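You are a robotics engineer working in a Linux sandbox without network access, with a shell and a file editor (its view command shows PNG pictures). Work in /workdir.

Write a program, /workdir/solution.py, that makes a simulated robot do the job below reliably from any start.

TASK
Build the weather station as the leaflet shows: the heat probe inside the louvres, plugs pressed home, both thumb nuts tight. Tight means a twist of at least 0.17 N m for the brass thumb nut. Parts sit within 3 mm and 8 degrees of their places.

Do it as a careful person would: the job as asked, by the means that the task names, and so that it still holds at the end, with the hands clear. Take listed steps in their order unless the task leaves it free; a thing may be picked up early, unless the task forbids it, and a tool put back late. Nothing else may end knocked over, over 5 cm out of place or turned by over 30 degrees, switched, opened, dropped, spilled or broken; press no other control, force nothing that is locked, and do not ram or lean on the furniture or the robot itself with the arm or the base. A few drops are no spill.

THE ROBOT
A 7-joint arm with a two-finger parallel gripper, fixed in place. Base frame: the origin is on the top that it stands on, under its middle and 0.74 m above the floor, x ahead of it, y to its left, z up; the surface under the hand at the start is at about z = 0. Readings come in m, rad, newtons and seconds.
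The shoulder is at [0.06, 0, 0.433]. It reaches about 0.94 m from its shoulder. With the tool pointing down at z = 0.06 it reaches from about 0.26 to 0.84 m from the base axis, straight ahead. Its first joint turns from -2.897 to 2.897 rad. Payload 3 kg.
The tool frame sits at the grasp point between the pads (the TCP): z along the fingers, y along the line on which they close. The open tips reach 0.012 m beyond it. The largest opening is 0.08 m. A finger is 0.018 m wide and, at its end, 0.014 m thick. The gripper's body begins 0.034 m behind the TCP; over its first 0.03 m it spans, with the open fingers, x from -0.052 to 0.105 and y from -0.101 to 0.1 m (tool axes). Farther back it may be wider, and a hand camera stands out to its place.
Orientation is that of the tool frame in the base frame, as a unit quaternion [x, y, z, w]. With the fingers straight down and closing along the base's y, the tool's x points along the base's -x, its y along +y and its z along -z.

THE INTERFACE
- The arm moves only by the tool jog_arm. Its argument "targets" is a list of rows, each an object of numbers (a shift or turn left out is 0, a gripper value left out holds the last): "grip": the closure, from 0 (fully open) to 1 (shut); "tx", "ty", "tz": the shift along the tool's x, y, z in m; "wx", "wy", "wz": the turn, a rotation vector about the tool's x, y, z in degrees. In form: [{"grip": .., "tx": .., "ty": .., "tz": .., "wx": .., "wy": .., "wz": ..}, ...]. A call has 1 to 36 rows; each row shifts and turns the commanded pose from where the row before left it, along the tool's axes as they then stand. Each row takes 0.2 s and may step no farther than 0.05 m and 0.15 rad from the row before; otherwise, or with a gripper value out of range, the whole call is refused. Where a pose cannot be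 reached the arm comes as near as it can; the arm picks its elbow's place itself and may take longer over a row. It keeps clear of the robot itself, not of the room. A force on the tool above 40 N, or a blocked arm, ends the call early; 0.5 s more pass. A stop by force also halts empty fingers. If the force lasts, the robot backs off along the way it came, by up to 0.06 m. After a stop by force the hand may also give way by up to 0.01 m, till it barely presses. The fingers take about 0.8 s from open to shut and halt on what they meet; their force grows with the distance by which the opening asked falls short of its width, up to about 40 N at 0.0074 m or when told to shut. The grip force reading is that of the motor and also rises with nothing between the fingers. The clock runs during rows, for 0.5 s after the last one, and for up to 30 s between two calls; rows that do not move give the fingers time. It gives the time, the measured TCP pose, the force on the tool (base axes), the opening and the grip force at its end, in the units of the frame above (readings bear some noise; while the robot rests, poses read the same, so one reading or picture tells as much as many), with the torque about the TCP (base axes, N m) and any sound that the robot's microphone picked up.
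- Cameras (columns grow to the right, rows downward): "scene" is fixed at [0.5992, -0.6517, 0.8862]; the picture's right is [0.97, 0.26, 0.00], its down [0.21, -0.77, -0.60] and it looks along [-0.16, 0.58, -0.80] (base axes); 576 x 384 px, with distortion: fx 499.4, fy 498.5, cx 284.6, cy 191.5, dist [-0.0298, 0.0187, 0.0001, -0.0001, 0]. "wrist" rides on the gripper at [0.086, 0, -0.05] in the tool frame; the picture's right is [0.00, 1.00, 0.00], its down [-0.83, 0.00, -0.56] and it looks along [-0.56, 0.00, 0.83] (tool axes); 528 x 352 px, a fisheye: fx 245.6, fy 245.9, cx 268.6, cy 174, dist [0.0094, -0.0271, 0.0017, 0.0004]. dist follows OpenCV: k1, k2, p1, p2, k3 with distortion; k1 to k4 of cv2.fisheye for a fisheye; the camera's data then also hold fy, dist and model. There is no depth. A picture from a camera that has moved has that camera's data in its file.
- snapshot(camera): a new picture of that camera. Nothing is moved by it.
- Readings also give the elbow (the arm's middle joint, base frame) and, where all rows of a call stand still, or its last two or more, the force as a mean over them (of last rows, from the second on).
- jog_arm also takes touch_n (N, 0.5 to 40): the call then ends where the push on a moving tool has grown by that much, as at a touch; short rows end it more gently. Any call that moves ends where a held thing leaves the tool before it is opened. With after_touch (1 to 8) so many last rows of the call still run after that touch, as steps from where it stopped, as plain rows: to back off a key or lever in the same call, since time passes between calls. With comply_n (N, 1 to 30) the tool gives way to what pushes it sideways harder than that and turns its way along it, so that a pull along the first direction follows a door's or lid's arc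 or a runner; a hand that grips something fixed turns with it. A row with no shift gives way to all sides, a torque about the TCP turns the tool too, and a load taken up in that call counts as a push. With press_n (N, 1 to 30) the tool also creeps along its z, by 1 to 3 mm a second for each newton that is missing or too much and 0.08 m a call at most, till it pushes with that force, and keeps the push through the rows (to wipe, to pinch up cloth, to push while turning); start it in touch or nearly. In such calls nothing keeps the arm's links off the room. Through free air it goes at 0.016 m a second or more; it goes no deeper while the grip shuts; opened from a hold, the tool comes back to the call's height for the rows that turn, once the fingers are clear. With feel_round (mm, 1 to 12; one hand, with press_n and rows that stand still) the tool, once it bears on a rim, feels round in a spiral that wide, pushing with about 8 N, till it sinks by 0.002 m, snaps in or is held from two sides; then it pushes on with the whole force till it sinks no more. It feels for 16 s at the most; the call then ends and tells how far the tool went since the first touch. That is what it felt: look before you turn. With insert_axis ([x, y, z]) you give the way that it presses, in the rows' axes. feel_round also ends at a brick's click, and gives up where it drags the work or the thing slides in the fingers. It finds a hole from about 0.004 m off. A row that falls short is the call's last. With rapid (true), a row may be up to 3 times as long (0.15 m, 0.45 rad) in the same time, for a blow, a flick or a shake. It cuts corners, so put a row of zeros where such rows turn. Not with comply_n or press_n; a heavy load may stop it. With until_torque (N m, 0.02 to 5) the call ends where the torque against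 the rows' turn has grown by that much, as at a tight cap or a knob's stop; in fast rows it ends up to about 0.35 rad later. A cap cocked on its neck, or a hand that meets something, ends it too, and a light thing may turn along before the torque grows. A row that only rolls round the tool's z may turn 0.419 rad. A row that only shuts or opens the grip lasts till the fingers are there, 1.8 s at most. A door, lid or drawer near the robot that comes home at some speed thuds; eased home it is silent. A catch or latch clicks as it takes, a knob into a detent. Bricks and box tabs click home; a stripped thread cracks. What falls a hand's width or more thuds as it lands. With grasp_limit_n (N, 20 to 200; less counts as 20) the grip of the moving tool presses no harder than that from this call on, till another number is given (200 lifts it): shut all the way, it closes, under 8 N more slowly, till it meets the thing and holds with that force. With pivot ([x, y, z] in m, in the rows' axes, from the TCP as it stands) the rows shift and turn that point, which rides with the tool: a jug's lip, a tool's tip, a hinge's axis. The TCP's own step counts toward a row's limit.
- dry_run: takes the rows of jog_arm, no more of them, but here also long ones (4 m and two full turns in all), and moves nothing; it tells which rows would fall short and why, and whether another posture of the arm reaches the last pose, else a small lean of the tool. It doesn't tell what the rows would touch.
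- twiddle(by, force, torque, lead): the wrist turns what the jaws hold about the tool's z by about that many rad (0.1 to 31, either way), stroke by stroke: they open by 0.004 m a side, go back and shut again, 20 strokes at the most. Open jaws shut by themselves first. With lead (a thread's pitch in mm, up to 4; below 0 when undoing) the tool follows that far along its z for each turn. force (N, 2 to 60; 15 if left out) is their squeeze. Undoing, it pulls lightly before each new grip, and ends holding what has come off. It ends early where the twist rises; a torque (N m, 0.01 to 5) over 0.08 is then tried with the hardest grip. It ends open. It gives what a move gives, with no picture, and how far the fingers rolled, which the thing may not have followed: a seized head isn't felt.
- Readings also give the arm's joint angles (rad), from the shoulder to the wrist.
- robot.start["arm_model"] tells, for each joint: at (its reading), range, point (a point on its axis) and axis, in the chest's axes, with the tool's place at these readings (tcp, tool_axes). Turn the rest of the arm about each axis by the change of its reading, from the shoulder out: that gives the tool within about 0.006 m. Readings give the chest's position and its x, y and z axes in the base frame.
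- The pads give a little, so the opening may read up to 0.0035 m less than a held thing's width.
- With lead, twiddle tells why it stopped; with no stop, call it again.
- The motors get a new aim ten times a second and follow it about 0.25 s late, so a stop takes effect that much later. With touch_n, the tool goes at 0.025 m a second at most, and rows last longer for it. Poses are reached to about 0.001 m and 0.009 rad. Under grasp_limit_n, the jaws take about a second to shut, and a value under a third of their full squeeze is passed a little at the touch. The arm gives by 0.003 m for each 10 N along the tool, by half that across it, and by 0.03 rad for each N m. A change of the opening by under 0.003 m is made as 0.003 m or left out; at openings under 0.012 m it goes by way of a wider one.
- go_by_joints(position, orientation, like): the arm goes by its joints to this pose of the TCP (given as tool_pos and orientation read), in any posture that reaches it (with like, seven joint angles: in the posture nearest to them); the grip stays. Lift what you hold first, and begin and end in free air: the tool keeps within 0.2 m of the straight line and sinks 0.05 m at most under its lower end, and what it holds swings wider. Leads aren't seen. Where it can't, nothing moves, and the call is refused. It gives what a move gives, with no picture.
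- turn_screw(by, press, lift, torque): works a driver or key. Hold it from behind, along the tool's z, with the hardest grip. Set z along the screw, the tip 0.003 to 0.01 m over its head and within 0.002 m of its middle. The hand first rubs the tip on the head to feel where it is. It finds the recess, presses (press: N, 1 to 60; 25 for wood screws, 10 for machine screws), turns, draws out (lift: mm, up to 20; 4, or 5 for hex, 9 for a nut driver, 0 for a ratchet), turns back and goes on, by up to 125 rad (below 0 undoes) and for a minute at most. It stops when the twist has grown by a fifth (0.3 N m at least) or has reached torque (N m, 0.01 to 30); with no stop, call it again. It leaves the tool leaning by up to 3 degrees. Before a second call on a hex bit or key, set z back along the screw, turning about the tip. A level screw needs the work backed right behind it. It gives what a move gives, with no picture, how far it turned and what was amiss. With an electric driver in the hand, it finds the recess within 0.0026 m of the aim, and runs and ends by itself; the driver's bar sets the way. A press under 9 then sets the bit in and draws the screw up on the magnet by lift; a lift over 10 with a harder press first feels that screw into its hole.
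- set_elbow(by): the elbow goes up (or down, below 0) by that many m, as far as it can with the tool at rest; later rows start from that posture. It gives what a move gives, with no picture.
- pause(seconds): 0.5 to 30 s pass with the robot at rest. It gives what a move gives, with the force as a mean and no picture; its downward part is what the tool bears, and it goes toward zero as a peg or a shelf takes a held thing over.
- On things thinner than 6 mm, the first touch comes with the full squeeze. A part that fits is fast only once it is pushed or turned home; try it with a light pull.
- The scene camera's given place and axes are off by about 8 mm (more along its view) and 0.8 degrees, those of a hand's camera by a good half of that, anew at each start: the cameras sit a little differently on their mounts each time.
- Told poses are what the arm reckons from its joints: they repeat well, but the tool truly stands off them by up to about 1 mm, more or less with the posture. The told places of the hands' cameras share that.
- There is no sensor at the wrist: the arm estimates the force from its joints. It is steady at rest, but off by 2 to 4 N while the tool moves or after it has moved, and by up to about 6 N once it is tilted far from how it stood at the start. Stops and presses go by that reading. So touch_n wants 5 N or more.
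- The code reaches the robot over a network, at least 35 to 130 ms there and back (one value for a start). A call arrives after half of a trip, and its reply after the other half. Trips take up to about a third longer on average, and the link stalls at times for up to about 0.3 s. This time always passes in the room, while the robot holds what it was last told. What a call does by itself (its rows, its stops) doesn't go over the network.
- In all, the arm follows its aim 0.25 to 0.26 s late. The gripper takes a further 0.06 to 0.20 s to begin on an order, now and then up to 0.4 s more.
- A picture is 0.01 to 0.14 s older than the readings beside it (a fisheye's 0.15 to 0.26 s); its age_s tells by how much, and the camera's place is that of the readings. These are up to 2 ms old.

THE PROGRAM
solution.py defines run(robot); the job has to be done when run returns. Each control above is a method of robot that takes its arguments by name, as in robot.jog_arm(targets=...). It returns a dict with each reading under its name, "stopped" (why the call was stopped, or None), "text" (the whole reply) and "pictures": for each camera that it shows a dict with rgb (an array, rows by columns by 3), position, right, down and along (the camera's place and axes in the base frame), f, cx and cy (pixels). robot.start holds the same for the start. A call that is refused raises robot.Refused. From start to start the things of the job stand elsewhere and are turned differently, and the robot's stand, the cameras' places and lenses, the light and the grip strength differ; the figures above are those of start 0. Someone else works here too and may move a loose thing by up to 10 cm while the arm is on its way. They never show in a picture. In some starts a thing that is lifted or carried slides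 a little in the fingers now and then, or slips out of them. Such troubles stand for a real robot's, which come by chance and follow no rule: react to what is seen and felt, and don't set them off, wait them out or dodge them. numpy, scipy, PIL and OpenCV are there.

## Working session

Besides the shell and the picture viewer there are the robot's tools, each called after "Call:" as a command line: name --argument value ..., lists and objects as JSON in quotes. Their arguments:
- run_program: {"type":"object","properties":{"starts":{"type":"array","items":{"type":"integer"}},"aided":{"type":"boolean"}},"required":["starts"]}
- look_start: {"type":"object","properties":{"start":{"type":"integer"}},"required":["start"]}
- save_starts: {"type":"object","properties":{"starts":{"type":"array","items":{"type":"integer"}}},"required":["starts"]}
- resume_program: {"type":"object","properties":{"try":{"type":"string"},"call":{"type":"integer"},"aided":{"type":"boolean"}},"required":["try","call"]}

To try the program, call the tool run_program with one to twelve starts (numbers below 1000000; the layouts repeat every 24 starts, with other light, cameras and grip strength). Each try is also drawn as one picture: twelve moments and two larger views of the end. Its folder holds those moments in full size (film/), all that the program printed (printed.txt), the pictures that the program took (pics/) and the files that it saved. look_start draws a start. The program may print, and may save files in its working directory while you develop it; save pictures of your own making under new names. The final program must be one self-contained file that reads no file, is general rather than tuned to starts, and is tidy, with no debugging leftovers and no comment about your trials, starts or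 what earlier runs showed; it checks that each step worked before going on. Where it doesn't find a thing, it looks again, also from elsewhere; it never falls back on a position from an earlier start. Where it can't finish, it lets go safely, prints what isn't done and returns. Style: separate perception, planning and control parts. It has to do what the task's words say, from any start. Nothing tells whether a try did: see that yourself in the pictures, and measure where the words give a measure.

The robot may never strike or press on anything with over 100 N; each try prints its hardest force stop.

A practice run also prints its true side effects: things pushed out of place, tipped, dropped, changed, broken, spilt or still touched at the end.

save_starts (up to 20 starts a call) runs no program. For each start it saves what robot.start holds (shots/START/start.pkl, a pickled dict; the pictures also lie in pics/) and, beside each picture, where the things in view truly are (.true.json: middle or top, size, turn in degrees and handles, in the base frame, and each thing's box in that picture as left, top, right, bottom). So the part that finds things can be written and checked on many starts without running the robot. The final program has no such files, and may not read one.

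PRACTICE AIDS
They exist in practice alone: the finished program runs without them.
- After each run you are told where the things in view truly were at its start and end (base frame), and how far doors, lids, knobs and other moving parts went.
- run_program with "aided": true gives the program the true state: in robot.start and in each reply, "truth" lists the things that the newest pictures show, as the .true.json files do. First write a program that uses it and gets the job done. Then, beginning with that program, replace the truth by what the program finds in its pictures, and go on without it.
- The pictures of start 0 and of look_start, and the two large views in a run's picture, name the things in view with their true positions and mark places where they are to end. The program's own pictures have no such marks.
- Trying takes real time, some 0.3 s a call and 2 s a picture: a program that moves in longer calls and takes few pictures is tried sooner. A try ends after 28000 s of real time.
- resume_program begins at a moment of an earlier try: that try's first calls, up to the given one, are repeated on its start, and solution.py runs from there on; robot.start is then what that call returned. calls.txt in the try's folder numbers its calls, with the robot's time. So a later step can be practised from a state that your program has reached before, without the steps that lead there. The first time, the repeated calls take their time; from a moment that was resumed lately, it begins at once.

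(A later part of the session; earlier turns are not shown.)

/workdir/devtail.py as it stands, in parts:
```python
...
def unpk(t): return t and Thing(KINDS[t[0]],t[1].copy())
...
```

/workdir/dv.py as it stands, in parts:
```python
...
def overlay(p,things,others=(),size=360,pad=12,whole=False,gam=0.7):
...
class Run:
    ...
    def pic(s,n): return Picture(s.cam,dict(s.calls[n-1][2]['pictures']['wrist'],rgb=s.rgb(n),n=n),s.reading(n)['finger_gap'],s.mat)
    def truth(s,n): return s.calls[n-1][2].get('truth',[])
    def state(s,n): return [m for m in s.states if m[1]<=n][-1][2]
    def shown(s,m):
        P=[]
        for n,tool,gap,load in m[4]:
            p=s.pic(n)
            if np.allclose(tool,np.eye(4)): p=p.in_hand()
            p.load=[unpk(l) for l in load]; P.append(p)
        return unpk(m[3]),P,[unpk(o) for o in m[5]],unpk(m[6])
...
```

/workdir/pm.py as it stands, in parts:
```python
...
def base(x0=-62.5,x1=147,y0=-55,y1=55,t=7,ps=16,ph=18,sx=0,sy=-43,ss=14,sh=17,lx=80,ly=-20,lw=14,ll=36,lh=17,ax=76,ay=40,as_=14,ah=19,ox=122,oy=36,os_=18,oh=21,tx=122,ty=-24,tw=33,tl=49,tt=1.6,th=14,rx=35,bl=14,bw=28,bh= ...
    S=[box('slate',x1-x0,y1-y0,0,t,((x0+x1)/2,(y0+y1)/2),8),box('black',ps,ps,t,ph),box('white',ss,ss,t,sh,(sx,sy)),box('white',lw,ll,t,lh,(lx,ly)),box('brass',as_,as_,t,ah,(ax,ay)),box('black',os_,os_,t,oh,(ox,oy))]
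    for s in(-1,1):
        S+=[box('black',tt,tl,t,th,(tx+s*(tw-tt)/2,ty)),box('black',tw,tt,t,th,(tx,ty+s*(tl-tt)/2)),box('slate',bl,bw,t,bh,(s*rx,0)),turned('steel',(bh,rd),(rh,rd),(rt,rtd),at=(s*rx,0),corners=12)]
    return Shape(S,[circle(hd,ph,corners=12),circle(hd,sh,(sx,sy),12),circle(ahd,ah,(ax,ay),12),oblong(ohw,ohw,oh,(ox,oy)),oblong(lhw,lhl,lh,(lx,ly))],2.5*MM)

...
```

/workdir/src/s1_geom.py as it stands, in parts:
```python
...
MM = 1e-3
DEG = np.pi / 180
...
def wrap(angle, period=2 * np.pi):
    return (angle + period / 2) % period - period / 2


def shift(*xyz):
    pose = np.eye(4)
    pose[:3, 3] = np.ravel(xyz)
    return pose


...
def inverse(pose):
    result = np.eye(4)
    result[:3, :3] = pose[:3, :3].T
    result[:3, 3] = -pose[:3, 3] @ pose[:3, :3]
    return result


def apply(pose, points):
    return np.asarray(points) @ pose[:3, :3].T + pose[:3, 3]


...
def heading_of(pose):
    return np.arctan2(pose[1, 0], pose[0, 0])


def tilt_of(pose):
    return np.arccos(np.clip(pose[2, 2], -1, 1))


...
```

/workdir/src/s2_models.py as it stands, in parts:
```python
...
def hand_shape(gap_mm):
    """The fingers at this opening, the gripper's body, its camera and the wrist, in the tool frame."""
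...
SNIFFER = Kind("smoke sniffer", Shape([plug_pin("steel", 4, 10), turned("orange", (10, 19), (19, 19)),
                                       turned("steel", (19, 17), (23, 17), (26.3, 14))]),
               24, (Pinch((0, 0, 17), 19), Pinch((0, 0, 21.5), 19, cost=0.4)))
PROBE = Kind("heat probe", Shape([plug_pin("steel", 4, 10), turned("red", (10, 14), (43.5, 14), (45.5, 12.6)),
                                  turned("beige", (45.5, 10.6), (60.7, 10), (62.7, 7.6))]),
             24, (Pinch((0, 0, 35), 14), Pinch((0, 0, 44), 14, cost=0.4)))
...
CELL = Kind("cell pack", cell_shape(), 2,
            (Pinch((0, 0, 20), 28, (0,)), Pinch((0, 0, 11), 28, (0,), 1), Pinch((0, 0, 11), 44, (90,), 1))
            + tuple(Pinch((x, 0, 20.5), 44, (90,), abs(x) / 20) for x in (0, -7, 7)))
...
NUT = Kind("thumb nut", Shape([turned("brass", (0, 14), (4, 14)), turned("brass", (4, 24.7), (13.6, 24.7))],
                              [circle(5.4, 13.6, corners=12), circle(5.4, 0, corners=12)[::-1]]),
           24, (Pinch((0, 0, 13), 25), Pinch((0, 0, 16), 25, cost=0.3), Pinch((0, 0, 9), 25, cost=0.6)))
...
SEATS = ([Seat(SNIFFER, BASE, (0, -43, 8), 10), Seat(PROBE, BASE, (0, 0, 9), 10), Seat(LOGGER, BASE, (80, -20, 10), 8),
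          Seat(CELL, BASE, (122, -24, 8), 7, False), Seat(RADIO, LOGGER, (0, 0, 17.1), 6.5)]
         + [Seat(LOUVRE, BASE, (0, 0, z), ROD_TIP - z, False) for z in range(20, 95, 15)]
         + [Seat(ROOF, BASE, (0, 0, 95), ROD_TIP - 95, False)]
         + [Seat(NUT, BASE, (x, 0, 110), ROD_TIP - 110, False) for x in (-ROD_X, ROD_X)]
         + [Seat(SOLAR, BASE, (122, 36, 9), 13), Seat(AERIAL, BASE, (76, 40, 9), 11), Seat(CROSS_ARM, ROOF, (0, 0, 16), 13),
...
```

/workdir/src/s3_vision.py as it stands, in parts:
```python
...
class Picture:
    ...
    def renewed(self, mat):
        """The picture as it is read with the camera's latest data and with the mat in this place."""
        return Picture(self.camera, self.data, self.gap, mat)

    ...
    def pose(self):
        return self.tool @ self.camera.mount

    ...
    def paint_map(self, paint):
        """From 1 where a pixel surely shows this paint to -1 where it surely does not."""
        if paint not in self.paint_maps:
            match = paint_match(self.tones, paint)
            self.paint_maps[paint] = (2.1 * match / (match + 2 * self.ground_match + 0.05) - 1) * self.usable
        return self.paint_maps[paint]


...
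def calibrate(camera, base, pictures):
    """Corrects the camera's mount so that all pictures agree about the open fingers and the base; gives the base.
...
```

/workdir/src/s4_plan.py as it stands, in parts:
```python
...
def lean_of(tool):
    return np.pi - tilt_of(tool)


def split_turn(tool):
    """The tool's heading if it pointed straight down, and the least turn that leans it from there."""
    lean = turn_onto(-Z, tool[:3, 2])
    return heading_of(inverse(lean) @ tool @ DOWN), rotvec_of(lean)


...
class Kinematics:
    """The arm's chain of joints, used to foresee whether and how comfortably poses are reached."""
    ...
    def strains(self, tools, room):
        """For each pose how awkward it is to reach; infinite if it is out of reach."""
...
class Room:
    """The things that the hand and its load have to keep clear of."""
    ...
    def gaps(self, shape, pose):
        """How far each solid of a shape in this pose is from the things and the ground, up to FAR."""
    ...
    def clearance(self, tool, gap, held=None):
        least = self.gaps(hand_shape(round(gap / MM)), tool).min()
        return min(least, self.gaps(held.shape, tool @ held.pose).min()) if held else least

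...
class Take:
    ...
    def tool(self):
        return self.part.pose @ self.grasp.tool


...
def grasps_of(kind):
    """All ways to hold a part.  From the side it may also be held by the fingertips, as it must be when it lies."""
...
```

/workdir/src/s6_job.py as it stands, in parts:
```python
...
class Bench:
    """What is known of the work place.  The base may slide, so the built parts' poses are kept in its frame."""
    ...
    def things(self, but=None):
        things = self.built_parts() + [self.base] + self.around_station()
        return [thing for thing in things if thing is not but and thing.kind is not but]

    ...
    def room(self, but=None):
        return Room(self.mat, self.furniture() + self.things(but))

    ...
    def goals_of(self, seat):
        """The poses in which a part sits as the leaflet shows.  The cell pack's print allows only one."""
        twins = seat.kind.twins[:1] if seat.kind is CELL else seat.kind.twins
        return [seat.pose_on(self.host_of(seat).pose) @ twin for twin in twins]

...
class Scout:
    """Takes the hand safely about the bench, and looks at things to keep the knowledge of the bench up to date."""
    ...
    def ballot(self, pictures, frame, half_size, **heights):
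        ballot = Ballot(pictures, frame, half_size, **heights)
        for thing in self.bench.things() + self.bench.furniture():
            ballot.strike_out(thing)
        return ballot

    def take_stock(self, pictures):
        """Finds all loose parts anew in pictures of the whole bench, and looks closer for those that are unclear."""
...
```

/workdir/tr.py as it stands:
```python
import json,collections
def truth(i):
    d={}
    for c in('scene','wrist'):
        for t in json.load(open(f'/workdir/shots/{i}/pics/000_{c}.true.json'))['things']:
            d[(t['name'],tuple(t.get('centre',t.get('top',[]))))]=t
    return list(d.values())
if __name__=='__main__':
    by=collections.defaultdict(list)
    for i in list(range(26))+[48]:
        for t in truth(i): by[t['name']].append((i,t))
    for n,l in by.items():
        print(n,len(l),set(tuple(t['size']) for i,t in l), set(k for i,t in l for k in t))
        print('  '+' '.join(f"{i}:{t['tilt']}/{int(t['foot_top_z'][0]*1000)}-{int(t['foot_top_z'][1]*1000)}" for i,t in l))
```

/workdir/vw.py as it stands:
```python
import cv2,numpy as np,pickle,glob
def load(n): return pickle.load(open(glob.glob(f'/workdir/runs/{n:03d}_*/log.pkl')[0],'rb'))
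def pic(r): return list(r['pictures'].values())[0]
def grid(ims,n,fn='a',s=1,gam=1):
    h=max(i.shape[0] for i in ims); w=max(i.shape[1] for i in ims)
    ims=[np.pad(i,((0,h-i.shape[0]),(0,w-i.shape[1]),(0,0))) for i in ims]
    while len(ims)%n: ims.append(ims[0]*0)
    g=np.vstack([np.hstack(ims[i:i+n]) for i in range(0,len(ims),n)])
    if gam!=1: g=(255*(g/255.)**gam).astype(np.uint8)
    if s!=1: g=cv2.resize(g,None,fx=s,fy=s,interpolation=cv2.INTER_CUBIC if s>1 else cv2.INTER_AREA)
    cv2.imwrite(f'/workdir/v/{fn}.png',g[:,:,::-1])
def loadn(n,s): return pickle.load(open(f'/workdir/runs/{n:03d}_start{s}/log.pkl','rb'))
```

View /workdir/v/a.png

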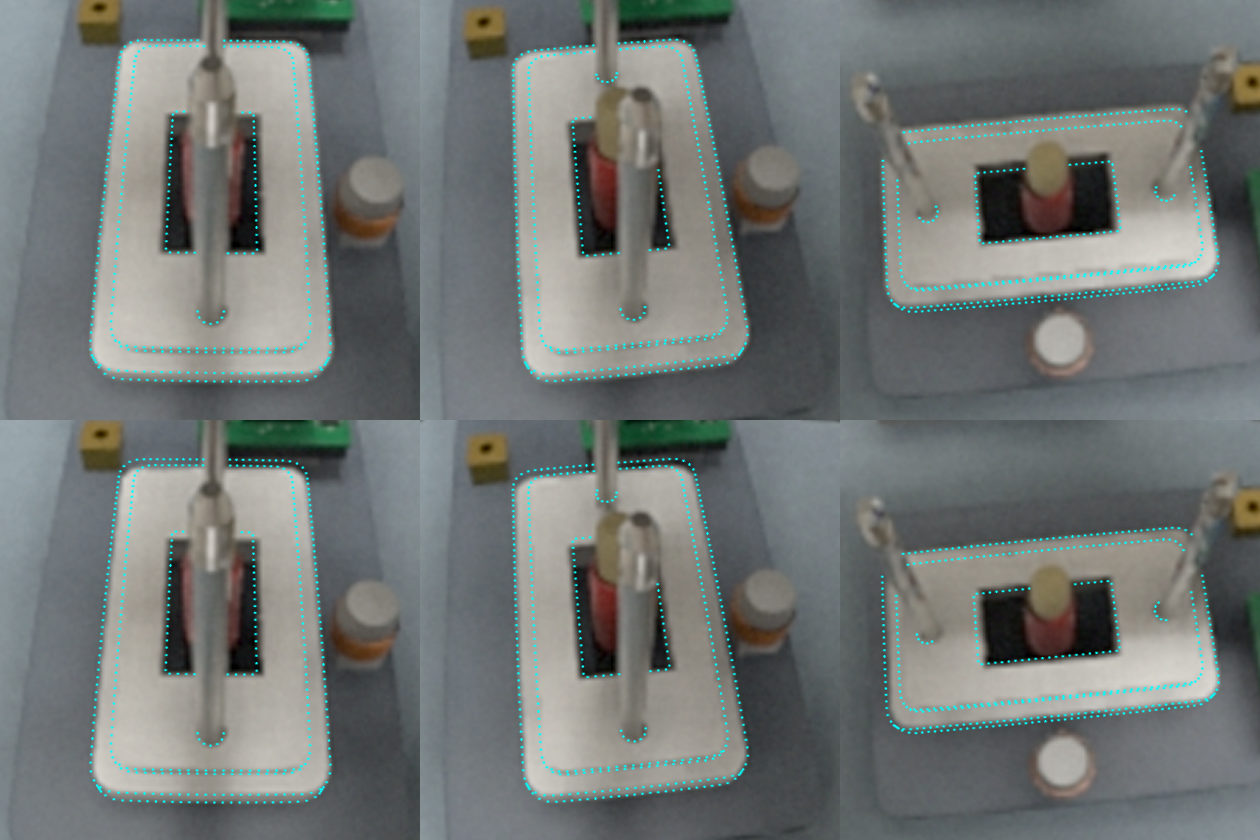

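```bash
cd /workdir && cat >> dv.py <<'EOF'
def bench_of(R,n):
    st=R.state(n); b=Bench(unpk(st['mat'])); b.loose=[unpk(t) for t in st['loose']]; b.built={SEATS[i]:t for i,t in st['built'].items()}; b.base=unpk(st['base']); return b
EOF
cat > t33.py <<'EOF'
from dv import *
for st,ns in ((3,(355,383)),(22,(176,208,247))):
    R=Run(17,st); K=Kinematics(R.start)
    for n in ns:
        b=bench_of(R,n); b.loose=[t for t in b.loose if t.kind is not CELL]
        held=unpk([x for x in R.shows if x[2]=='held' and x[1]<=n][-1][3]); goal=b.goals_of(SEATS[3])[0]; tool=goal@inverse(held.pose); room=b.room()
        print(st,n,'lean',lean_of(tool)/DEG,'heading rel',wrap(split_turn(tool)[0]-heading_of(b.base.pose))/DEG,'tcp',(apply(inverse(b.base.pose),tool[:3,3])/MM).round(1),K.strains([tool],room))
        print(np.min([room.gaps(hand_shape(50),shift(Z*h*MM)@tool) for h in (0,10,25,50)],0).round(4)*1000)
        print({t.kind.name:round(Room(b.mat,[t]).clearance(tool,.05)*1000,1) for t in b.things() if Room(b.mat,[t]).clearance(tool,.05)<.008})
R=Run(17,0)
ims=[]
for m in [x for x in R.shows if x[2]=='search' and 749<x[1]<765]:
    t,P,o,a=R.shown(m)
    for p in P: ims.append(overlay(p,[t],o,size=400,pad=50))
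grid(ims,3)
print([u for u in R.truth(761) if 'radio' in u['name']], tilt_of(t.pose)/DEG)
EOF
python t33.py; sed -n '/^def hand_shape/,/^class /p' src/s2_models.py | head -40; sed -n '/^class Kind/,/^class Thing/p' src/s*.py | head -90; sed -n '236,288p' src/s2_models.py
```

```text
3 355 lean 16.931565770990392 heading rel -179.8798637054342 tcp [122.1 -24.   31.5] [0.27]
[ 3.7  3.6 15.6 12.6 20.  15.8 -2.   9.5 20.  20.   9.8 19.2]
{'base': np.float64(3.6), 'stub aerial': np.float64(-2.0)}
3 383 lean 16.931565770990392 heading rel -179.8798637054342 tcp [122.1 -24.   31.5] [0.27]
[ 3.7  3.6 15.6 12.6 20.  15.8 -2.   9.5 20.  20.   9.8 19.2]
{'base': np.float64(3.6), 'stub aerial': np.float64(-2.0)}
22 176 lean 14.393262689434225 heading rel 179.27350257663767 tcp [123.3 -23.8  34.8] [0.28]
[ 6.5  7.1 16.6 14.3 20.  17.3 -3.2 13.3 20.  20.  14.4 20. ]
{'base': np.float64(6.5), 'stub aerial': np.float64(-3.2)}
22 208 lean 16.929533417712552 heading rel -179.70496529361748 tcp [122.8 -23.9  31.7] [0.38]
[ 3.7  3.7 15.6 13.  20.  16.2 -2.5  9.9 20.  20.  10.1 19.6]
{'base': np.float64(3.7), 'stub aerial': np.float64(-2.5)}
22 247 lean 8.991465543641365 heading rel -179.47315717007223 tcp [116.2 -23.9  32. ] [0.22]
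[ 4.5  4.7 14.3 12.8 20.  15.8 -2.6 12.8 20.  20.  17.  20. ]
{'base': np.float64(4.5), 'stub aerial': np.float64(-2.6)}
[{'name': 'radio module', 'centre': [0.676, -0.215, 0.015], 'size': [0.018, 0.026, 0.016], 'yaw': -177.0, 'tilt': 94, 'foot_top_z': [0.006, 0.024]}] 92.86309625898988
def hand_shape(gap_mm):
    """The fingers at this opening, the gripper's body, its camera and the wrist, in the tool frame."""
    def section(side, z, width, inner, outer):
        return oblong(width, outer - inner, z, (0, side * (gap_mm + inner + outer) / 2))

    pieces = ([(-7, 18, 0, 15.3), (9, 17.6, 0, 14.3), (12, 11.5, 0, 14)],
              [(-31, 23, 14, 26.5), (-7, 18, 7.5, 15.3)],
              [(-36, 23, 7, 26.5), (-24, 21, 7, 22)])
    fingers = [Solid("hand", [section(side, *level) for level in piece]) for piece in pieces for side in (-1, 1)]
    return Shape(fingers + [
        tapered("hand", (-105, 62, 202), (-75, 59, 204), (-42, 45, 202), (-34.5, 38, 192), radius=12),
        box("hand", 26, 36, -76, -39, (-39, 0)),
        box("hand", 26, 26, -28, 0, pose=shift(86, 0, -50) @ turn(-Y * 34 * DEG)),
        box("hand", 64, 10, -5, 5, pose=shift(58, 0, -79) @ turn(-Y * 22 * DEG)),
        turned("hand", (-290, 100), (-100, 100), corners=12),
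        box("hand", 70, 196, -148, -104, radius=25)], spacing=3 * MM)


@lru_cache(maxsize=None)
def fingers_at(gap_mm):
    return Kind("fingers", Shape(hand_shape(gap_mm).solids[:6]))


OPEN_PADS = Kind("pads", Shape([box(paint, 17.5, outer - inner, -5, 11.1, (0, side * (80 + inner + outer) / 2))
                                for side in (-1, 1) for paint, inner, outer in (("black", 0, 8.9), ("white", 8.9, 14.1))]))
BASE = Kind("base", base_shape())
SNIFFER = Kind("smoke sniffer", Shape([plug_pin("steel", 4, 10), turned("orange", (10, 19), (19, 19)),
                                       turned("steel", (19, 17), (23, 17), (26.3, 14))]),
               24, (Pinch((0, 0, 17), 19), Pinch((0, 0, 21.5), 19, cost=0.4)))
PROBE = Kind("heat probe", Shape([plug_pin("steel", 4, 10), turned("red", (10, 14), (43.5, 14), (45.5, 12.6)),
                                  turned("beige", (45.5, 10.6), (60.7, 10), (62.7, 7.6))]),
             24, (Pinch((0, 0, 35), 14), Pinch((0, 0, 44), 14, cost=0.4)))
LOGGER = Kind("logger board", logger_shape(), 2,
              (Pinch((0, 0, 15), 28, (0,)), Pinch((0, 0, 19.5), 28, (0,), 0.3), Pinch((0, 0, 15), 52, (90,)),
               Pinch((0, 0, 19.5), 52, (90,), 0.3)))
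CELL = Kind("cell pack", cell_shape(), 2,
            (Pinch((0, 0, 20), 28, (0,)), Pinch((0, 0, 11), 28, (0,), 1), Pinch((0, 0, 11), 44, (90,), 1))
            + tuple(Pinch((x, 0, 20.5), 44, (90,), abs(x) / 20) for x in (0, -7, 7)))
# The strokes of the print on the cell pack's top, as (x, y).
CELL_PRINT = ([(-2.2, -14), (-3.4, -11.5), (-2, -9), (0.3, -11.5), (2.6, -8.7), (4.5, -11.5), (3, -14.3)],
class Kind:
    """A sort of thing.  It looks the same after a turn by 1 / symmetry about its upright axis."""
    name: str
    shape: Shape
    symmetry: int = 1
    pinches: tuple = ()

    @property
    def is_round(self):
        return self.symmetry >= 12

    @cached_property
    def twins(self):
        return [turn(Z * 2 * np.pi * k / self.symmetry) for k in range(self.symmetry)]

    @cached_property
    def middle(self):
        hulls = [ConvexHull(solid.corners) for solid in self.shape.solids]
        return np.average([hull.points.mean(0) for hull in hulls], 0, [hull.volume for hull in hulls])

    @cached_property
    def topples(self):
        """Directions all round in the thing's frame, and what points up in the end if it is let go with each of them up."""
        ups = unit(np.random.default_rng(0).normal(size=(4000, 3)))
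        heights = -((self.shape.corners - self.middle) @ ups.T).min(0)
        near = cKDTree(ups).query(ups, 16)[1]
        lower = near[np.arange(len(ups)), heights[near].argmin(1)]
        for _ in range(6):
            lower = lower[lower]
        return ups, ups[lower]

    @cached_property
    def rests(self):
        """Ways to lie, as turns from upright: stable ones on level ground, leaning ones and all the others."""
        planes = ConvexHull(self.shape.corners).equations
        heights = -(planes[:, :3] @ self.middle + planes[:, 3])
        feet = self.middle + heights[:, None] * planes[:, :3]
        stable = np.flatnonzero((feet @ planes[:, :3].T + planes[:, 3]).max(1) < 0.02 * MM)
        slanted = [apply(turn(Z * heading * DEG) @ turn(Y * tilt * DEG), -Z)
                   for tilt in range(27, 180, 27) for heading in range(0, 360, 30)]
        groups = {"upright": [-Z], "stable": planes[stable[np.argsort(heights[stable])], :3],
                  "leaning": slanted[:12], "propped": slanted[12:]}
        downs, rests = [0 * Z], {group: [] for group in groups}
        for group, candidates in groups.items():
            for down in candidates:
                if max((apply(twin, downs) @ down).max() for twin in self.twins) < np.cos(22 * DEG):
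                    downs.append(down)
                    rests[group].append(turn_onto(down, -Z))
        return rests

    @cached_property
    def ups(self):
        """The directions in the thing's frame that may point up when it lies on level ground."""
        return np.array([(rest @ twin)[2, :3] for rest in self.rests["upright"] + self.rests["stable"] for twin in self.twins])


@dataclass(eq=False)
class Thing:
            (Pinch((0, 0, 27), 20, (0, 90), 0.2),) + LOUVRE.pinches)
NUT = Kind("thumb nut", Shape([turned("brass", (0, 14), (4, 14)), turned("brass", (4, 24.7), (13.6, 24.7))],
                              [circle(5.4, 13.6, corners=12), circle(5.4, 0, corners=12)[::-1]]),
           24, (Pinch((0, 0, 13), 25), Pinch((0, 0, 16), 25, cost=0.3), Pinch((0, 0, 9), 25, cost=0.6)))
SOLAR = Kind("solar panel", Shape([square_peg(), box("black", 14, 14, 13, 39.9),
                                   box("navy", 52, 40, -4, 4, pose=shift(0, -1.7, 39.9) @ turn(X * 25.2 * DEG))]),
             1, (Pinch((0, 0, 41), 52, (0,)), Pinch((0, 0, 17), 14, (0, 90), 1))
             + tuple(Pinch((x, -1.7, 39.9), 40, (90,), 1, 25.2) for x in (-16, 0, 16)))
AERIAL = Kind("stub aerial", Shape([plug_pin("brass", 5, 11), turned("black", (11, 12.6), (32, 12.6), (37.4, 8)),
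                                    turned("black", (37.4, 7.6), (80.2, 5.5), (83, 2.5))]),
              24, (Pinch((0, 0, 27), 13), Pinch((0, 0, 52), 7.7, cost=0.3)))
CROSS_ARM = Kind("cross arm", Shape([square_peg(), box("black", 14, 14, 13, 37.5), box("grey", 107.6, 14, 37.5, 46.5)] + [
    turned("steel", (46.5, 3.6), (56.4, 3.6), (58.7, 2), at=(x, 0), corners=12) for x in (-46, 46)]),
    2, (Pinch((0, 0, 39), 14, (90,)), Pinch((0, 0, 22), 14, (0,), 1)))
VANE = Kind("wind vane", vane_shape(), 1, (Pinch((0, 0, 22), 16), Pinch((0, 0, 27), 16, cost=0.2),
                                           Pinch((0, 0, 5), 16, cost=1)))
CUP_WHEEL = Kind("cup wheel", cup_wheel_shape(), 3, (Pinch((0, 0, 26), 16), Pinch((0, 0, 31.5), 16, cost=0.5),
                                                     Pinch((0, 0, 4), 16, cost=1)))

# The mat, and in its frame the base and the holders that are fixed to it and the room that is kept free around it.
BASE_ON_MAT = shift(-42 * MM, -25 * MM, 7.5 * MM)
MAT = Kind("mat", Shape([box("mat", *MAT_SIZE / MM, 0, MAT_TOP / MM, radius=10)], spacing=6 * MM))
ROUND_HOLDERS, SQUARE_HOLDERS = ((90, -122), (150, -115), (205, -115)), ((280, -5), (85, 100))
HOLDERS = Kind("holders", Shape(
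    [box("black", 17.7, 17.7, 6, 16, at) for at in ROUND_HOLDERS]
    + [box("black", 21.6, 21.6, 6, 18.6, at) for at in SQUARE_HOLDERS]
    + [box("black", 5.5, 44, 6, 14, (155 + side * 6.5, -35)) for side in (-1, 1)]
    + [box("black", 6, 24, 6, 12, (215 + side * 4.5, -35)) for side in (-1, 1)]))
HOLDERS_FOR = {kind: [shift(x * MM, y * MM, 7 * MM) for x, y in places] for kind, places
               in ((PROBE, ROUND_HOLDERS), (AERIAL, ROUND_HOLDERS), (SOLAR, SQUARE_HOLDERS), (CROSS_ARM, SQUARE_HOLDERS))}
LEAFLET = Kind("leaflet", Shape([Solid("white", [oblong(424, 140, 0, (0, 243)), oblong(424, 8, 272, (0, 309))])],
                                spacing=5 * MM))
BIN = Kind("bin", Shape([box("slate", 232, 300, 0, 68, (483, -20))], spacing=4 * MM))
SHIRT = Kind("shirt", Shape([box("orange", 200, 250, 0, 25, (-466, -42))], spacing=5 * MM))
STAND = Kind("stand", Shape([box("black", 360, 382, 66, 103, (-30, 50)), turned("white", (0, 170), (380, 150), at=(40, 0))],
                            spacing=5 * MM))


@dataclass(frozen=True, eq=False)
class Seat:
    """Where a part belongs on its host (mm, degrees), how far it is led on its way there, and if it is a push fit."""
    kind: Kind
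    host: Kind
    at: tuple
    entry: float
    plug: bool = True
    heading: float = 0

    def pose_on(self, host_pose):
        return host_pose @ shift(np.array(self.at) * MM) @ turn(Z * self.heading * DEG)


# The leaflet's steps, in its order.
```

View /workdir/v/a.png

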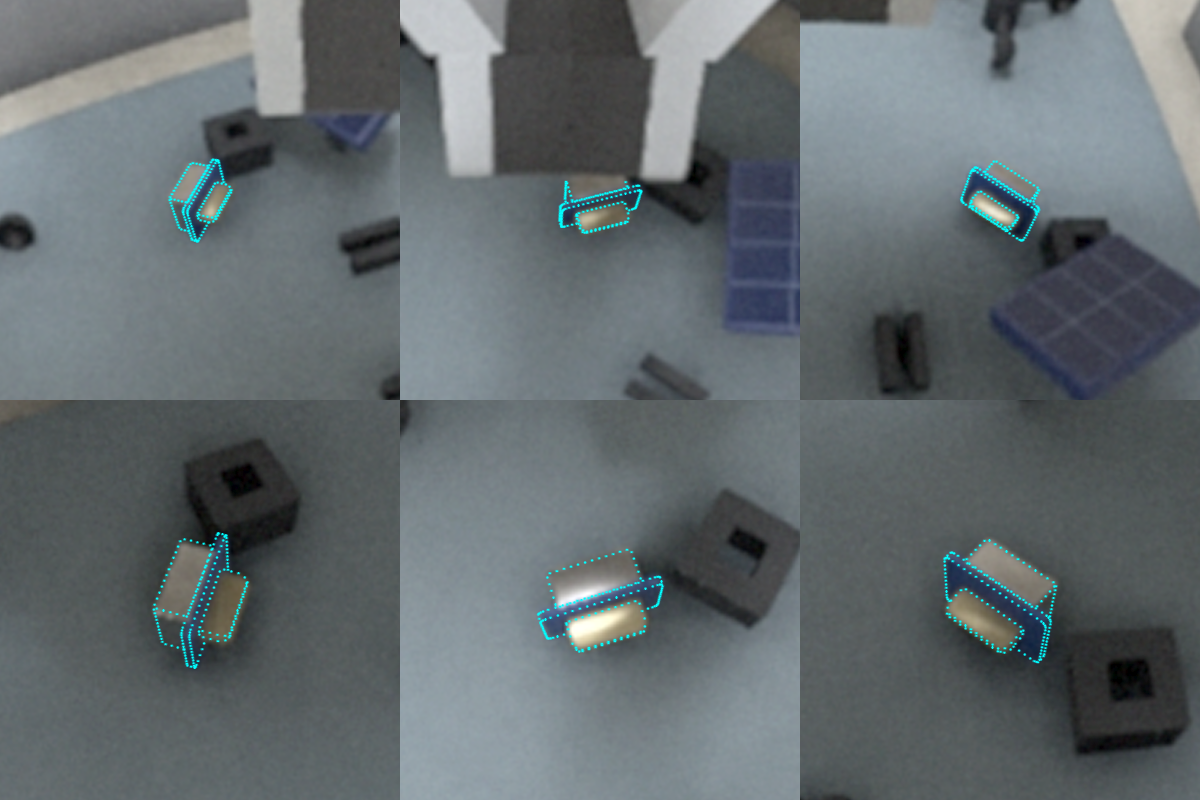

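```bash
cd /workdir && cat t23.py; sed -n '96,193p;415,524p' src/s3_vision.py; cat > t34.py <<'EOF'
from dv import *
for f in sorted(glob.glob('runs/01[2-7]*/rec.pkl')):
    R=pickle.load(open(f,'rb')); C=R['calls']
    for i,c in enumerate(C):
        if 'left the tool' in (c[2].get('stopped') or ''):
            j=max(k for k in range(i) if C[k][0]=='jog_arm' and any(r.get('grip')==1 for r in C[k][1]['targets']))
            print(f[5:17],i,'dt %.1f'%(c[2]['time_s']-C[j][2]['time_s']),np.round(C[j][2]['tool_pos'],3),np.round(c[2]['tool_pos'],3),C[j][2]['gripper_force'],c[2]['finger_gap'],[l for x in C[i:i+2] for l in x[2]['text'].split('\n') if 'heard' in l])
EOF
python t34.py
```

```text
from fake import *
rng=np.random.default_rng(1); st=pickle.load(open('shots/2/start.pkl','rb')); kin=Kinematics(st)
def bench_at(lay,k):
    mat,L=layout(lay); b=Bench(mat); b.loose=list(L)
    for q in SEATS[:k+1]:
        b.loose.remove([l for l in b.loose if l.kind is q.kind][0])
        if q is not SEATS[k]: b.built[q]=inverse(b.base.pose)@b.goals_of(q)[0]
    return b
for k in map(int,sys.argv[1:]):
    seat=SEATS[k]; kind=seat.kind; t0=time.time(); n=len(grasps_of(kind)); print(kind.name,n,f'{time.time()-t0:.0f}s')
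    for rest in kind.rests['stable']:
        out=[]
        for lay in (2,7,9):
            b=bench_at(lay,k)
            while 1:
                t=Thing(kind,placed(turn(Z*rng.uniform(0,7))@rest,apply(b.mat.pose,[rng.uniform(-.25,.25),rng.uniform(-.26,.1),0]))); t.pose[2,3]-=height_over_ground(t,b.mat)
                if b.room().tree.query(apply(t.pose,t.shape.cloud))[0].min()>.01 and abs(abs(apply(inverse(b.mat.pose),t.centre)[1])-.16)>.03: break
            s=''
            for i in range(4):
                t=t.levelled(); room=b.room(); T=plan_takes(t,room,kin); R=plan_transfers(T,seat,b.goals_of(seat),room,kin)
                D=[]
                if min([x.cost for x in R]+[99])>4.5:
                    D=plan_tumbles(T)+[x for q in b.parkings_for(t) for x in plan_transfers(T,q,b.goals_of(q)[::3],room,kin)]
                if not T: s+='NOTAKE'; break
                tk=min(R+[replace(x,cost=x.cost+2.5+.7*i) for x in D],key=lambda x:x.cost)
                if tk.seat: s+=f'{"OK" if tk.seat is seat else "PARK"}{tk.cost:.1f}'; break
                pass; held=t.at(inverse(tk.grasp.tool)); tool=next(plan_set_downs(held,tk.grasp.width+RELEASE,room,kin)); t=held.at(tool@held.pose)
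                s+=f'({tilt_of(t.pose)/DEG:.0f},{height_over_ground(t,b.mat)/MM:.0f}mm)'; u,f=kind.topples; t.pose=turn_onto(t.pose[:3,:3]@f[(u@t.pose[2,:3]).argmax()],Z)@placed(t.pose,0*X)+shift(t.pose[:3,3])-np.eye(4); t=t.at_rest(); t.pose[2,3]-=height_over_ground(t,b.mat); s+=f'>{tilt_of(t.pose)/DEG:.0f} '
            out.append(s)
        print('  ',round(tilt_of(rest)/DEG),round(np.arctan2(rest[2,1],rest[2,0])/DEG),' | '.join(out),flush=True)
    print(f'  {time.time()-t0:.0f}s')
class Picture:
    """One picture and the maps of colours and edges that are drawn from it."""

    def __init__(self, camera, data, gap, mat=None, held=None):
        self.camera, self.data, self.rgb, self.gap, self.mat = camera, data, data["rgb"], gap, mat
        self.tool = camera.told_pose(data) @ inverse(camera.told_mount)
        self.load = [held.at(self.tool @ held.pose)] if held else []
        self.paint_maps = {}

    def renewed(self, mat):
        """The picture as it is read with the camera's latest data and with the mat in this place."""
        return Picture(self.camera, self.data, self.gap, mat)

    def in_hand(self):
        """The picture in the tool's frame, where the fingers and what they hold stand still."""
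        picture = self.renewed(self.mat.at(inverse(self.tool) @ self.mat.pose))
        picture.tool, picture.usable = np.eye(4), self.camera.field
        return picture

    @property
    def pose(self):
        return self.tool @ self.camera.mount

    def pixels(self, points):
        return self.camera.pixels(apply(inverse(self.pose).astype(points.dtype), points))

    def covered(self, shape, pose):
        """A mask of the pixels that a shape in this pose fills."""
        view, rays = inverse(pose) @ self.pose, self.camera.rays[1::3, 1::3]
        hidden = shape.hides(view[:3, 3], apply(view, 2 * rays.reshape(-1, 3)))
        return cv2.resize(np.uint8(hidden).reshape(rays.shape[:2]), tuple(self.camera.size)) > 0

    @cached_property
    def usable(self):
        """1 where the picture shows the room, 0 on the robot and outside the lens's circle."""
        hand = Shape(hand_shape(round(self.gap / MM)).solids[:7])
        robot = self.covered(STAND.shape, np.eye(4)) | self.covered(hand, self.tool)
        return self.camera.field * cv2.erode(np.uint8(~robot), np.ones((7, 7)))

    @cached_property
    def sharp(self):
        return blurred(self.rgb, 0.6)

    @cached_property
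    def grain(self):
        """The usual step between neighbouring pixels where there is no edge."""
        return max(np.median(norm(self.sharp[:, 1:] - self.sharp[:, :-1])[self.usable[:, 1:] > 0]), 1.0)

    @cached_property
    def edge_map(self):
        """The doubled direction of the edge at each pixel, as long as the edge is distinct."""
        smooth = blurred(self.rgb, 0.9)
        right, down = (cv2.Sobel(smooth, -1, *order, scale=1 / 8) for order in ((1, 0), (0, 1)))
        rr, rd, dd = (np.einsum("ijk,ijk->ij", a, b) for a, b in ((right, right), (right, down), (down, down)))
        scale = np.maximum(rr + dd, 0.5 * cv2.dilate(rr + dd, np.ones((3, 3)))) + 6 + self.grain ** 2
        return np.stack([dd - rr, -2 * rd], -1) * (self.usable / scale)[..., None]

    @cached_property
    def soft_edge_map(self):
        return blurred(self.edge_map, 1.6)

    def grounds(self):
        """Masks of where the mat and the table would show if nothing lay on them."""
        pose = np.float32(inverse(self.mat.pose) @ self.pose)
        rays = self.camera.rays @ pose[:3, :3].T
        spots = pose[:2, 3] + rays[..., :2] * ((pose[2, 3] - MAT_TOP / 2) / np.maximum(-rays[..., 2:], 1e-3))
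        outside = np.maximum(np.abs(spots[..., 0]) - MAT_SIZE[0] / 2, np.abs(spots[..., 1]) - MAT_SIZE[1] / 2)
        in_front = (spots[..., 1] < 0) & (np.abs(spots[..., 0]) < MAT_SIZE[0] / 2) & (outside < 0.2)
        return {"mat": outside < 6 * MM, "table": outside > -6 * MM, "open table": (outside > 0) & in_front}

    @cached_property
    def tones(self):
        """The tones with the colour cast and the broad shadows taken out."""
        tones = tones_of(blurred(self.rgb, 1.0) * self.camera.gains)
        grounds = self.grounds()
        on_mat, on_table = (grounds[name][::4, ::4] for name in ("mat", "open table"))
        excess = tones[::4, ::4] - np.where(on_mat[..., None], *tones_of([PAINTS["mat"][:3], PAINTS["table"][:3]]))
        plain = np.exp(-(norm(excess[..., 1:]) / 0.03) ** 2) * self.usable[::4, ::4] * (0.2 + (on_mat | on_table))
        light = np.sum(plain * excess[..., 0]) / (plain.sum() + 1e-6)
        for sigma, tolerance in ((12, 0.6), (6, 0.3), (4, 0.2)):
            weight = plain * np.exp(-((excess[..., 0] - light) / tolerance) ** 2)
            light = light + blurred(weight * (excess[..., 0] - light), sigma) / (blurred(weight, sigma) + 0.02)
        darkest, brightest = tones_of([PAINTS["black"][:3], PAINTS["white"][:3]])[:, 0] + [-0.2, 0.1]
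        tones[..., 0] = np.clip(tones[..., 0] - cv2.resize(np.float32(light), tuple(self.camera.size)), darkest, brightest)
        return tones

    @cached_property
    def ground_match(self):
        grounds = self.grounds()
        return np.maximum(*(paint_match(self.tones, name) * grounds[name] for name in ("mat", "table")))

    def paint_map(self, paint):
        """From 1 where a pixel surely shows this paint to -1 where it surely does not."""
        if paint not in self.paint_maps:
            match = paint_match(self.tones, paint)
            self.paint_maps[paint] = (2.1 * match / (match + 2 * self.ground_match + 0.05) - 1) * self.usable
        return self.paint_maps[paint]

class Ballot:
    """Pools what pictures say about each small cell of the space over a piece of the table.

    A cell keeps its paint or its edge only if the pictures agree about it, which they do on real
    surfaces.  Stencils of a part that are slid through the cells then tell where it may lie.
    """
    CELL = np.array([3, 3, 7]) * MM
    CHANNELS = [paint for paint in PAINTS if paint not in ("mat", "table")] + ["edge along", "edge aslant"]

    def __init__(self, pictures, frame, half_size, lifts=1, floor=0):
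        self.pictures, self.lifts = pictures, lifts
        self.frame = frame @ shift(-half_size[0], -half_size[1], MAT_TOP)
        self.counts = np.r_[np.int32(2 * np.asarray(half_size) / self.CELL[:2]), 9 + lifts]
        indices = np.indices(self.counts).reshape(3, self.counts[0], -1).transpose(1, 2, 0)
        self.cells = np.float32(apply(self.frame, indices * self.CELL))
        on_mat = apply(np.float32(inverse(pictures[0].mat.pose)), self.cells)
        self.cells[..., 2] += on_mat[..., 2] - heights_over_ground(on_mat, 0) - MAT_TOP + floor
        self.votes = np.zeros((len(self.CHANNELS),) + self.cells.shape[:2], np.float32)
        self.votes[:-2], total = -0.1, 0.1
        for picture in pictures:
            pixels = picture.pixels(self.cells)
            weight = np.minimum(0.25 / norm(self.cells - np.float32(picture.pose[:3, 3])), 1.3) ** 3
            for votes, paint in zip(self.votes, self.CHANNELS[:-2]):
                votes += weight * sample(picture.paint_map(paint), pixels)
            edges = sample(picture.soft_edge_map, pixels)
            x, y = (way.reshape(pixels.shape) for way in np.gradient(pixels.reshape(*self.counts, 2), axis=(0, 1)))
            for votes, (way, cross) in zip(self.votes[-2:], ((x, y), (x + y, x - y))):
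                votes += weight * np.einsum("ijk,ijk->ij", edges, doubled(way) - doubled(cross)) / 2
            total = total + weight * sample(picture.usable, pixels)
        self.votes /= total

    def strike_out(self, thing):
        """Takes back the votes that a known thing accounts for."""
        rows, columns = np.nonzero(norm(self.cells - np.float32(thing.centre)) < thing.shape.radius + 4 * MM)
        inside = thing.shape.distance(apply(inverse(thing.pose), self.cells[rows, columns])) < 4 * MM
        self.votes[:-2, rows[inside], columns[inside]] = -0.3
        self.votes[-2:, rows[inside], columns[inside]] = 0

    @classmethod
    @lru_cache(maxsize=100)
    def stencils(cls, kind, group, number):
        """For each heading of a part that rests in this way: its pose, and cells, channels and weights to look at."""
        shape, lying = kind.shape, kind.rests[group][number]
        foot = apply(lying, shape.corners)[:, 2].min() + 2 * MM
        lying = shift(-apply(lying, shape.centre) * [1, 1, 0] - Z * foot) @ lying
        eye = apply(inverse(lying), [0.01, 0.02, 50])
        skin, paints, facing = shape.patches_seen(eye, 160, least=-0.1)
        marks, spans, _ = shape.marks_seen(eye)
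        lengths = np.cumsum(norm(spans @ lying[:2, :3].T))
        chosen = np.searchsorted(lengths, np.linspace(0, lengths[-1], 70, endpoint=False))
        names, which, counts = np.unique(paints, return_inverse=True, return_counts=True)
        channels = np.r_[np.array([cls.CHANNELS.index(name) for name in names])[which],
                         len(cls.CHANNELS) - np.repeat([2, 1], len(chosen))]
        colourful = norm(tones_of([PAINTS[name][:3] for name in names])[:, 1:]) > 0.2
        shares = ((1 + 2 * colourful) / np.sqrt(counts))[which] * (0.4 + facing)
        sweep = 2 * np.pi / (kind.symmetry if abs(lying[2, 2]) > 0.999 else 1)
        stencils = []
        for heading in np.linspace(0, sweep, int(sweep * shape.radius / (4 * MM)) + 1, endpoint=False):
            pose = turn(Z * heading) @ lying
            cells = np.int32(np.round(apply(pose, np.vstack([skin, marks[chosen], marks[chosen]])) / cls.CELL))
            ways = doubled(spans[chosen] @ pose[:2, :3].T).T.ravel()
            weights = np.float32(np.r_[0.6 * shares / shares.sum(), 2 * ways / len(chosen)])
            stencils.append((pose, cells, channels, weights))
        return stencils

    def offsets(self, cells, channels):
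        across, along, layers = self.counts
        return ((channels * across + cells[:, 0]) * along + cells[:, 1]) * layers + np.clip(cells[:, 2], 0, 9)

    def tally(self, spots, offsets, weights):
        return self.votes.take(np.int32(spots)[:, None] + np.int32(offsets), mode="clip") @ weights

    def guesses(self, kind, group, count):
        """The likeliest poses of a part of this kind that rests in one of these ways, unlike each other."""
        rim = int(0.8 * kind.shape.radius / self.CELL[0])
        spots = np.arange(self.counts.prod()).reshape(self.counts)[rim:-rim, rim:-rim, :self.lifts].ravel()
        rests = [self.stencils(kind, group, number) for number in range(len(kind.rests[group]))]

        def best_of(spots, scores, quota):
            """The order of the scores, with no more than the quota from any one patch of the table."""
            row, column, _ = np.unravel_index(spots, self.counts)
            patches = row // 16 * 1000 + column // 16
            order = np.lexsort((-scores, patches))
            order = order[np.arange(len(order)) - np.searchsorted(patches[order], patches[order]) < quota]
            return order[np.argsort(-scores[order])]

        def likeliest(spots, stencils, keep):
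            _, cells, channels, weights = map(np.concatenate, zip(*stencils))
            few = np.random.default_rng(0).permutation(len(cells))[:300]
            scores = self.tally(spots, self.offsets(cells[few], channels[few]), weights[few])
            return spots[best_of(spots, scores, keep // 20)[:keep]]

        if not rests:
            return []
        spots, entries, guesses = likeliest(spots, sum(rests, []), 4000), [], []
        for stencils in rests:
            likely = likeliest(spots, stencils, 1200)
            for pose, cells, channels, weights in stencils:
                scores = self.tally(likely, self.offsets(cells, channels), weights)
                entries += [(scores[k], likely[k], pose) for k in best_of(likely, scores, 2)[:8]]
        scores, spots, poses = map(np.array, zip(*entries))
        for k in best_of(spots, scores, 12)[:150]:
            pose = placed(self.frame, self.cells.reshape(-1, 3)[spots[k]]) @ poses[k]
            rivals = [guess for guess in guesses if norm(guess.centre - apply(pose, kind.shape.centre)) < 50 * MM]
            if len(rivals) < 3 and all(rival.off(pose) > 9 * MM + 0.1 * kind.shape.radius for rival in rivals):
                guesses.append(Thing(kind, pose))
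                if len(guesses) == count:
                    break
        return guesses

015_start1/r 115 dt 8.2 [0.63 0.28 0.03] [0.48 0.21 0.12] 30.2 0.0 ['heard: thud']
017_start0/r 137 dt 5.0 [ 0.43 -0.4   0.02] [ 0.53 -0.2   0.11] 39.9 0.0084 []
017_start0/r 747 dt 4.2 [ 0.62 -0.19  0.03] [ 0.61 -0.18  0.1 ] 39.9 0.0 []
017_start0/r 820 dt 2.4 [ 0.55 -0.3   0.03] [ 0.56 -0.3   0.06] 39.6 0.0317 []
```

```bash
cd /workdir && cat > t35.py <<'EOF'
from dv import *
import resource
rss=lambda: resource.getrusage(0).ru_maxrss//1024
print(rss(),time.process_time())
R=Run(17,5); b=bench_of(R,25)
P=[R.pic(n) for n in R.shots if 3<n<=25]
class A: camera=R.cam; kinematics=None
s=Scout(A); s.bench=b; s.hunt=lambda *a:print('hunt')
base=calibrate(R.cam,b.base,P); print('calib',rss(),time.process_time())
P=[p.renewed(b.mat) for p in P]
B=s.ballot(P,b.mat.pose@shift(0,-.07,0),(.48,.37)); print('ballot',rss(),time.process_time()); del B
s.take_stock(P); print(rss(),time.process_time())
print({k:(v.dtype,v.nbytes//1000) for k,v in P[0].__dict__.items() if hasattr(v,'nbytes')},len(P[0].paint_maps),P[0].paint_map('red').dtype)
for k in (SNIFFER,PROBE,NUT): grasps_of(k); print(rss(),time.process_time())
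EOF
python t35.py | tail -12; cat /sys/fs/cgroup/memory.events 2>/dev/null; dmesg 2>/dev/null | tail -5
```

```text
print [0.32 0.15 0.15 0.28]
find 0.66 cup wheel 0.63 
find 0.66 smoke sniffer 0.60 
find 0.66 radio module 0.55 
find 0.50 cup wheel 0.63 
find 0.50 smoke sniffer 0.60 
find 0.50 radio module 0.55 
852 59.166560676
{'rgb': (dtype('uint8'), 557), 'tool': (dtype('float64'), 0), 'usable': (dtype('float32'), 743), 'tones': (dtype('float32'), 2230), 'ground_match': (dtype('float32'), 743), 'sharp': (dtype('float32'), 2230), 'grain': (dtype('float32'), 0), 'edge_map': (dtype('float32'), 1486), 'soft_edge_map': (dtype('float32'), 1486)} 14 float32
852 61.87206645
852 64.61872571
852 68.270468005
```

```bash
cd /workdir && (timeout 570 python t23.py 0 1 2 3 4 5 > /tmp/a.txt 2>&1 & timeout 570 python t23.py 10 11 13 14 15 16 17 > /tmp/b.txt 2>&1; wait); cat /tmp/a.txt /tmp/b.txt
```

```text
smoke sniffer 4320 3s
   180 -90 (130,2mm)>90 (90,1mm)>90 (90,1mm)>90 (90,1mm)>90  | (130,2mm)>90 OK5.2 | (130,2mm)>90 (90,1mm)>90 (90,1mm)>90 (90,1mm)>90 
   90 -75 (90,1mm)>90 (90,1mm)>90 (90,1mm)>90 (90,1mm)>90  | NOTAKE | (90,1mm)>90 (90,1mm)>90 (90,1mm)>90 (90,1mm)>90 
   49 -90 OK2.6 | OK4.7 | OK2.3
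  124s
heat probe 3960 3s
   90 -15 OK8.8 | OK5.9 | (80,1mm)>90 OK6.3
   180 -90 (130,2mm)>90 OK6.3 | (120,2mm)>90 OK5.3 | (130,2mm)>90 OK6.4
  70s
logger board 720 1s
   180 -90 (90,10mm)>33 OK1.7 | (90,10mm)>33 OK1.4 | (90,10mm)>33 OK2.5
   33 180 (40,2mm)>33 OK3.1 | OK2.1 | OK2.0
   145 180 (70,2mm)>33 OK3.1 | (70,2mm)>33 OK1.6 | (70,2mm)>33 OK2.9
   82 180 (40,2mm)>33 OK1.4 | (60,2mm)>33 OK1.5 | (60,2mm)>33 OK2.4
   82 -90 OK3.2 | NOTAKE | (40,2mm)>33 OK1.4
  28s
cell pack 1080 1s
   180 -90 (120,2mm)>90 (30,2mm)>0 OK3.2 | (120,2mm)>90 (30,2mm)>0 OK3.2 | (120,2mm)>90 (30,2mm)>0 OK3.2
   90 0 (40,2mm)>0 OK3.2 | (30,1mm)>0 OK3.2 | (30,2mm)>0 OK3.2
   90 -90 (40,1mm)>0 OK3.2 | NOTAKE | (60,2mm)>0 OK3.2
  34s
radio module 1138 1s
   180 -90 (130,2mm)>93 (50,2mm)>38 OK2.6 | (120,2mm)>93 (60,1mm)>38 OK2.2 | (120,2mm)>93 (60,2mm)>38 OK2.1
   38 180 OK2.2 | (10,2mm)>0 OK1.0 | OK2.3
   93 0 (50,2mm)>38 OK2.6 | (60,2mm)>38 OK2.2 | (50,2mm)>38 OK2.1
   118 -90 NOTAKE | (60,2mm)>48 OK2.1 | (60,2mm)>48 OK1.9
   48 90 OK4.8 | OK2.0 | OK2.3
  48s
screen louvre 936 4s
   180 -90 (70,1mm)>0 OK1.6 | (70,1mm)>0 OK1.7 | (70,1mm)>0 OK1.6
   90 -90 NOTAKE | NOTAKE | NOTAKE
   90 0 OK4.7 | OK3.8 | OK4.5
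  33s
screen roof 1035 5s
   180 -90 (70,1mm)>0 OK0.4 | (140,2mm)>180 (70,1mm)>0 OK0.6 | (130,4mm)>180 (70,1mm)>0 OK0.4
   138 90 NOTAKE | (70,2mm)>90 OK4.1 | NOTAKE
   90 90 OK3.0 | OK7.7 | OK6.7
   90 180 OK3.6 | OK2.8 | OK3.1
  44s
thumb nut 6480 4s
   180 -90 (170,2mm)>180 (110,12mm)>90 OK3.3 | (110,12mm)>90 OK3.2 | (110,12mm)>90 OK3.3
   90 135 OK3.3 | (60,1mm)>0 OK0.9 | (70,2mm)>0 OK0.6
  97s
solar panel 780 2s
   155 90 (80,2mm)>61 OK2.7 | (90,2mm)>61 OK3.2 | (90,2mm)>61 OK2.7
   72 -90 PARK4.7 | PARK4.8 | PARK4.7
   61 90 OK4.3 | OK1.9 | (70,2mm)>61 OK2.7
   60 -164 PARK5.4 | PARK5.1 | PARK4.8
   60 -16 OK3.1 | OK4.5 | OK3.4
  25s
stub aerial 3588 3s
   94 150 PARK7.3 | NOTAKE | NOTAKE
   180 -90 (120,2mm)>94 PARK8.8 | (120,2mm)>94 PARK9.2 | (120,2mm)>94 PARK8.8
  56s
cross arm 202 1s
   90 -90 OK5.7 | OK7.7 | OK7.3
   180 -90 (90,2mm)>36 OK0.9 | (120,1mm)>90 OK7.1 | (90,2mm)>36 OK0.9
   36 0 OK0.7 | NOTAKE | OK2.1
  6s
wind vane 2268 4s
   90 90 OK4.2 | NOTAKE | OK5.9
   90 -90 OK7.8 | OK4.0 | (90,2mm)>90 OK4.7
   180 -90 (140,2mm)>90 OK3.9 | (140,2mm)>90 OK4.1 | (140,2mm)>90 OK4.6
   143 180 OK9.3 | OK10.0 | (130,2mm)>143 OK11.4
   28 -165 OK0.6 | OK0.6 | OK0.6
   90 0 (50,1mm)>0 OK0.3 | OK3.7 | (40,2mm)>0 OK0.3
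  106s
cup wheel 1320 9s
   135 -2 (60,2mm)>64 OK1.5 | (70,2mm)>64 OK1.5 | (60,1mm)>64 OK1.5
   180 -90 (120,1mm)>135 (70,1mm)>64 OK1.5 | (140,2mm)>135 (60,2mm)>64 OK1.5 | (140,2mm)>135 (50,2mm)>64 OK1.5
   153 -90 (110,2mm)>135 (70,1mm)>64 OK1.5 | (70,1mm)>64 OK1.6 | (140,2mm)>135 (70,1mm)>64 OK1.5
   64 -1 OK2.9 | OK2.3 | OK3.9
  88s
```

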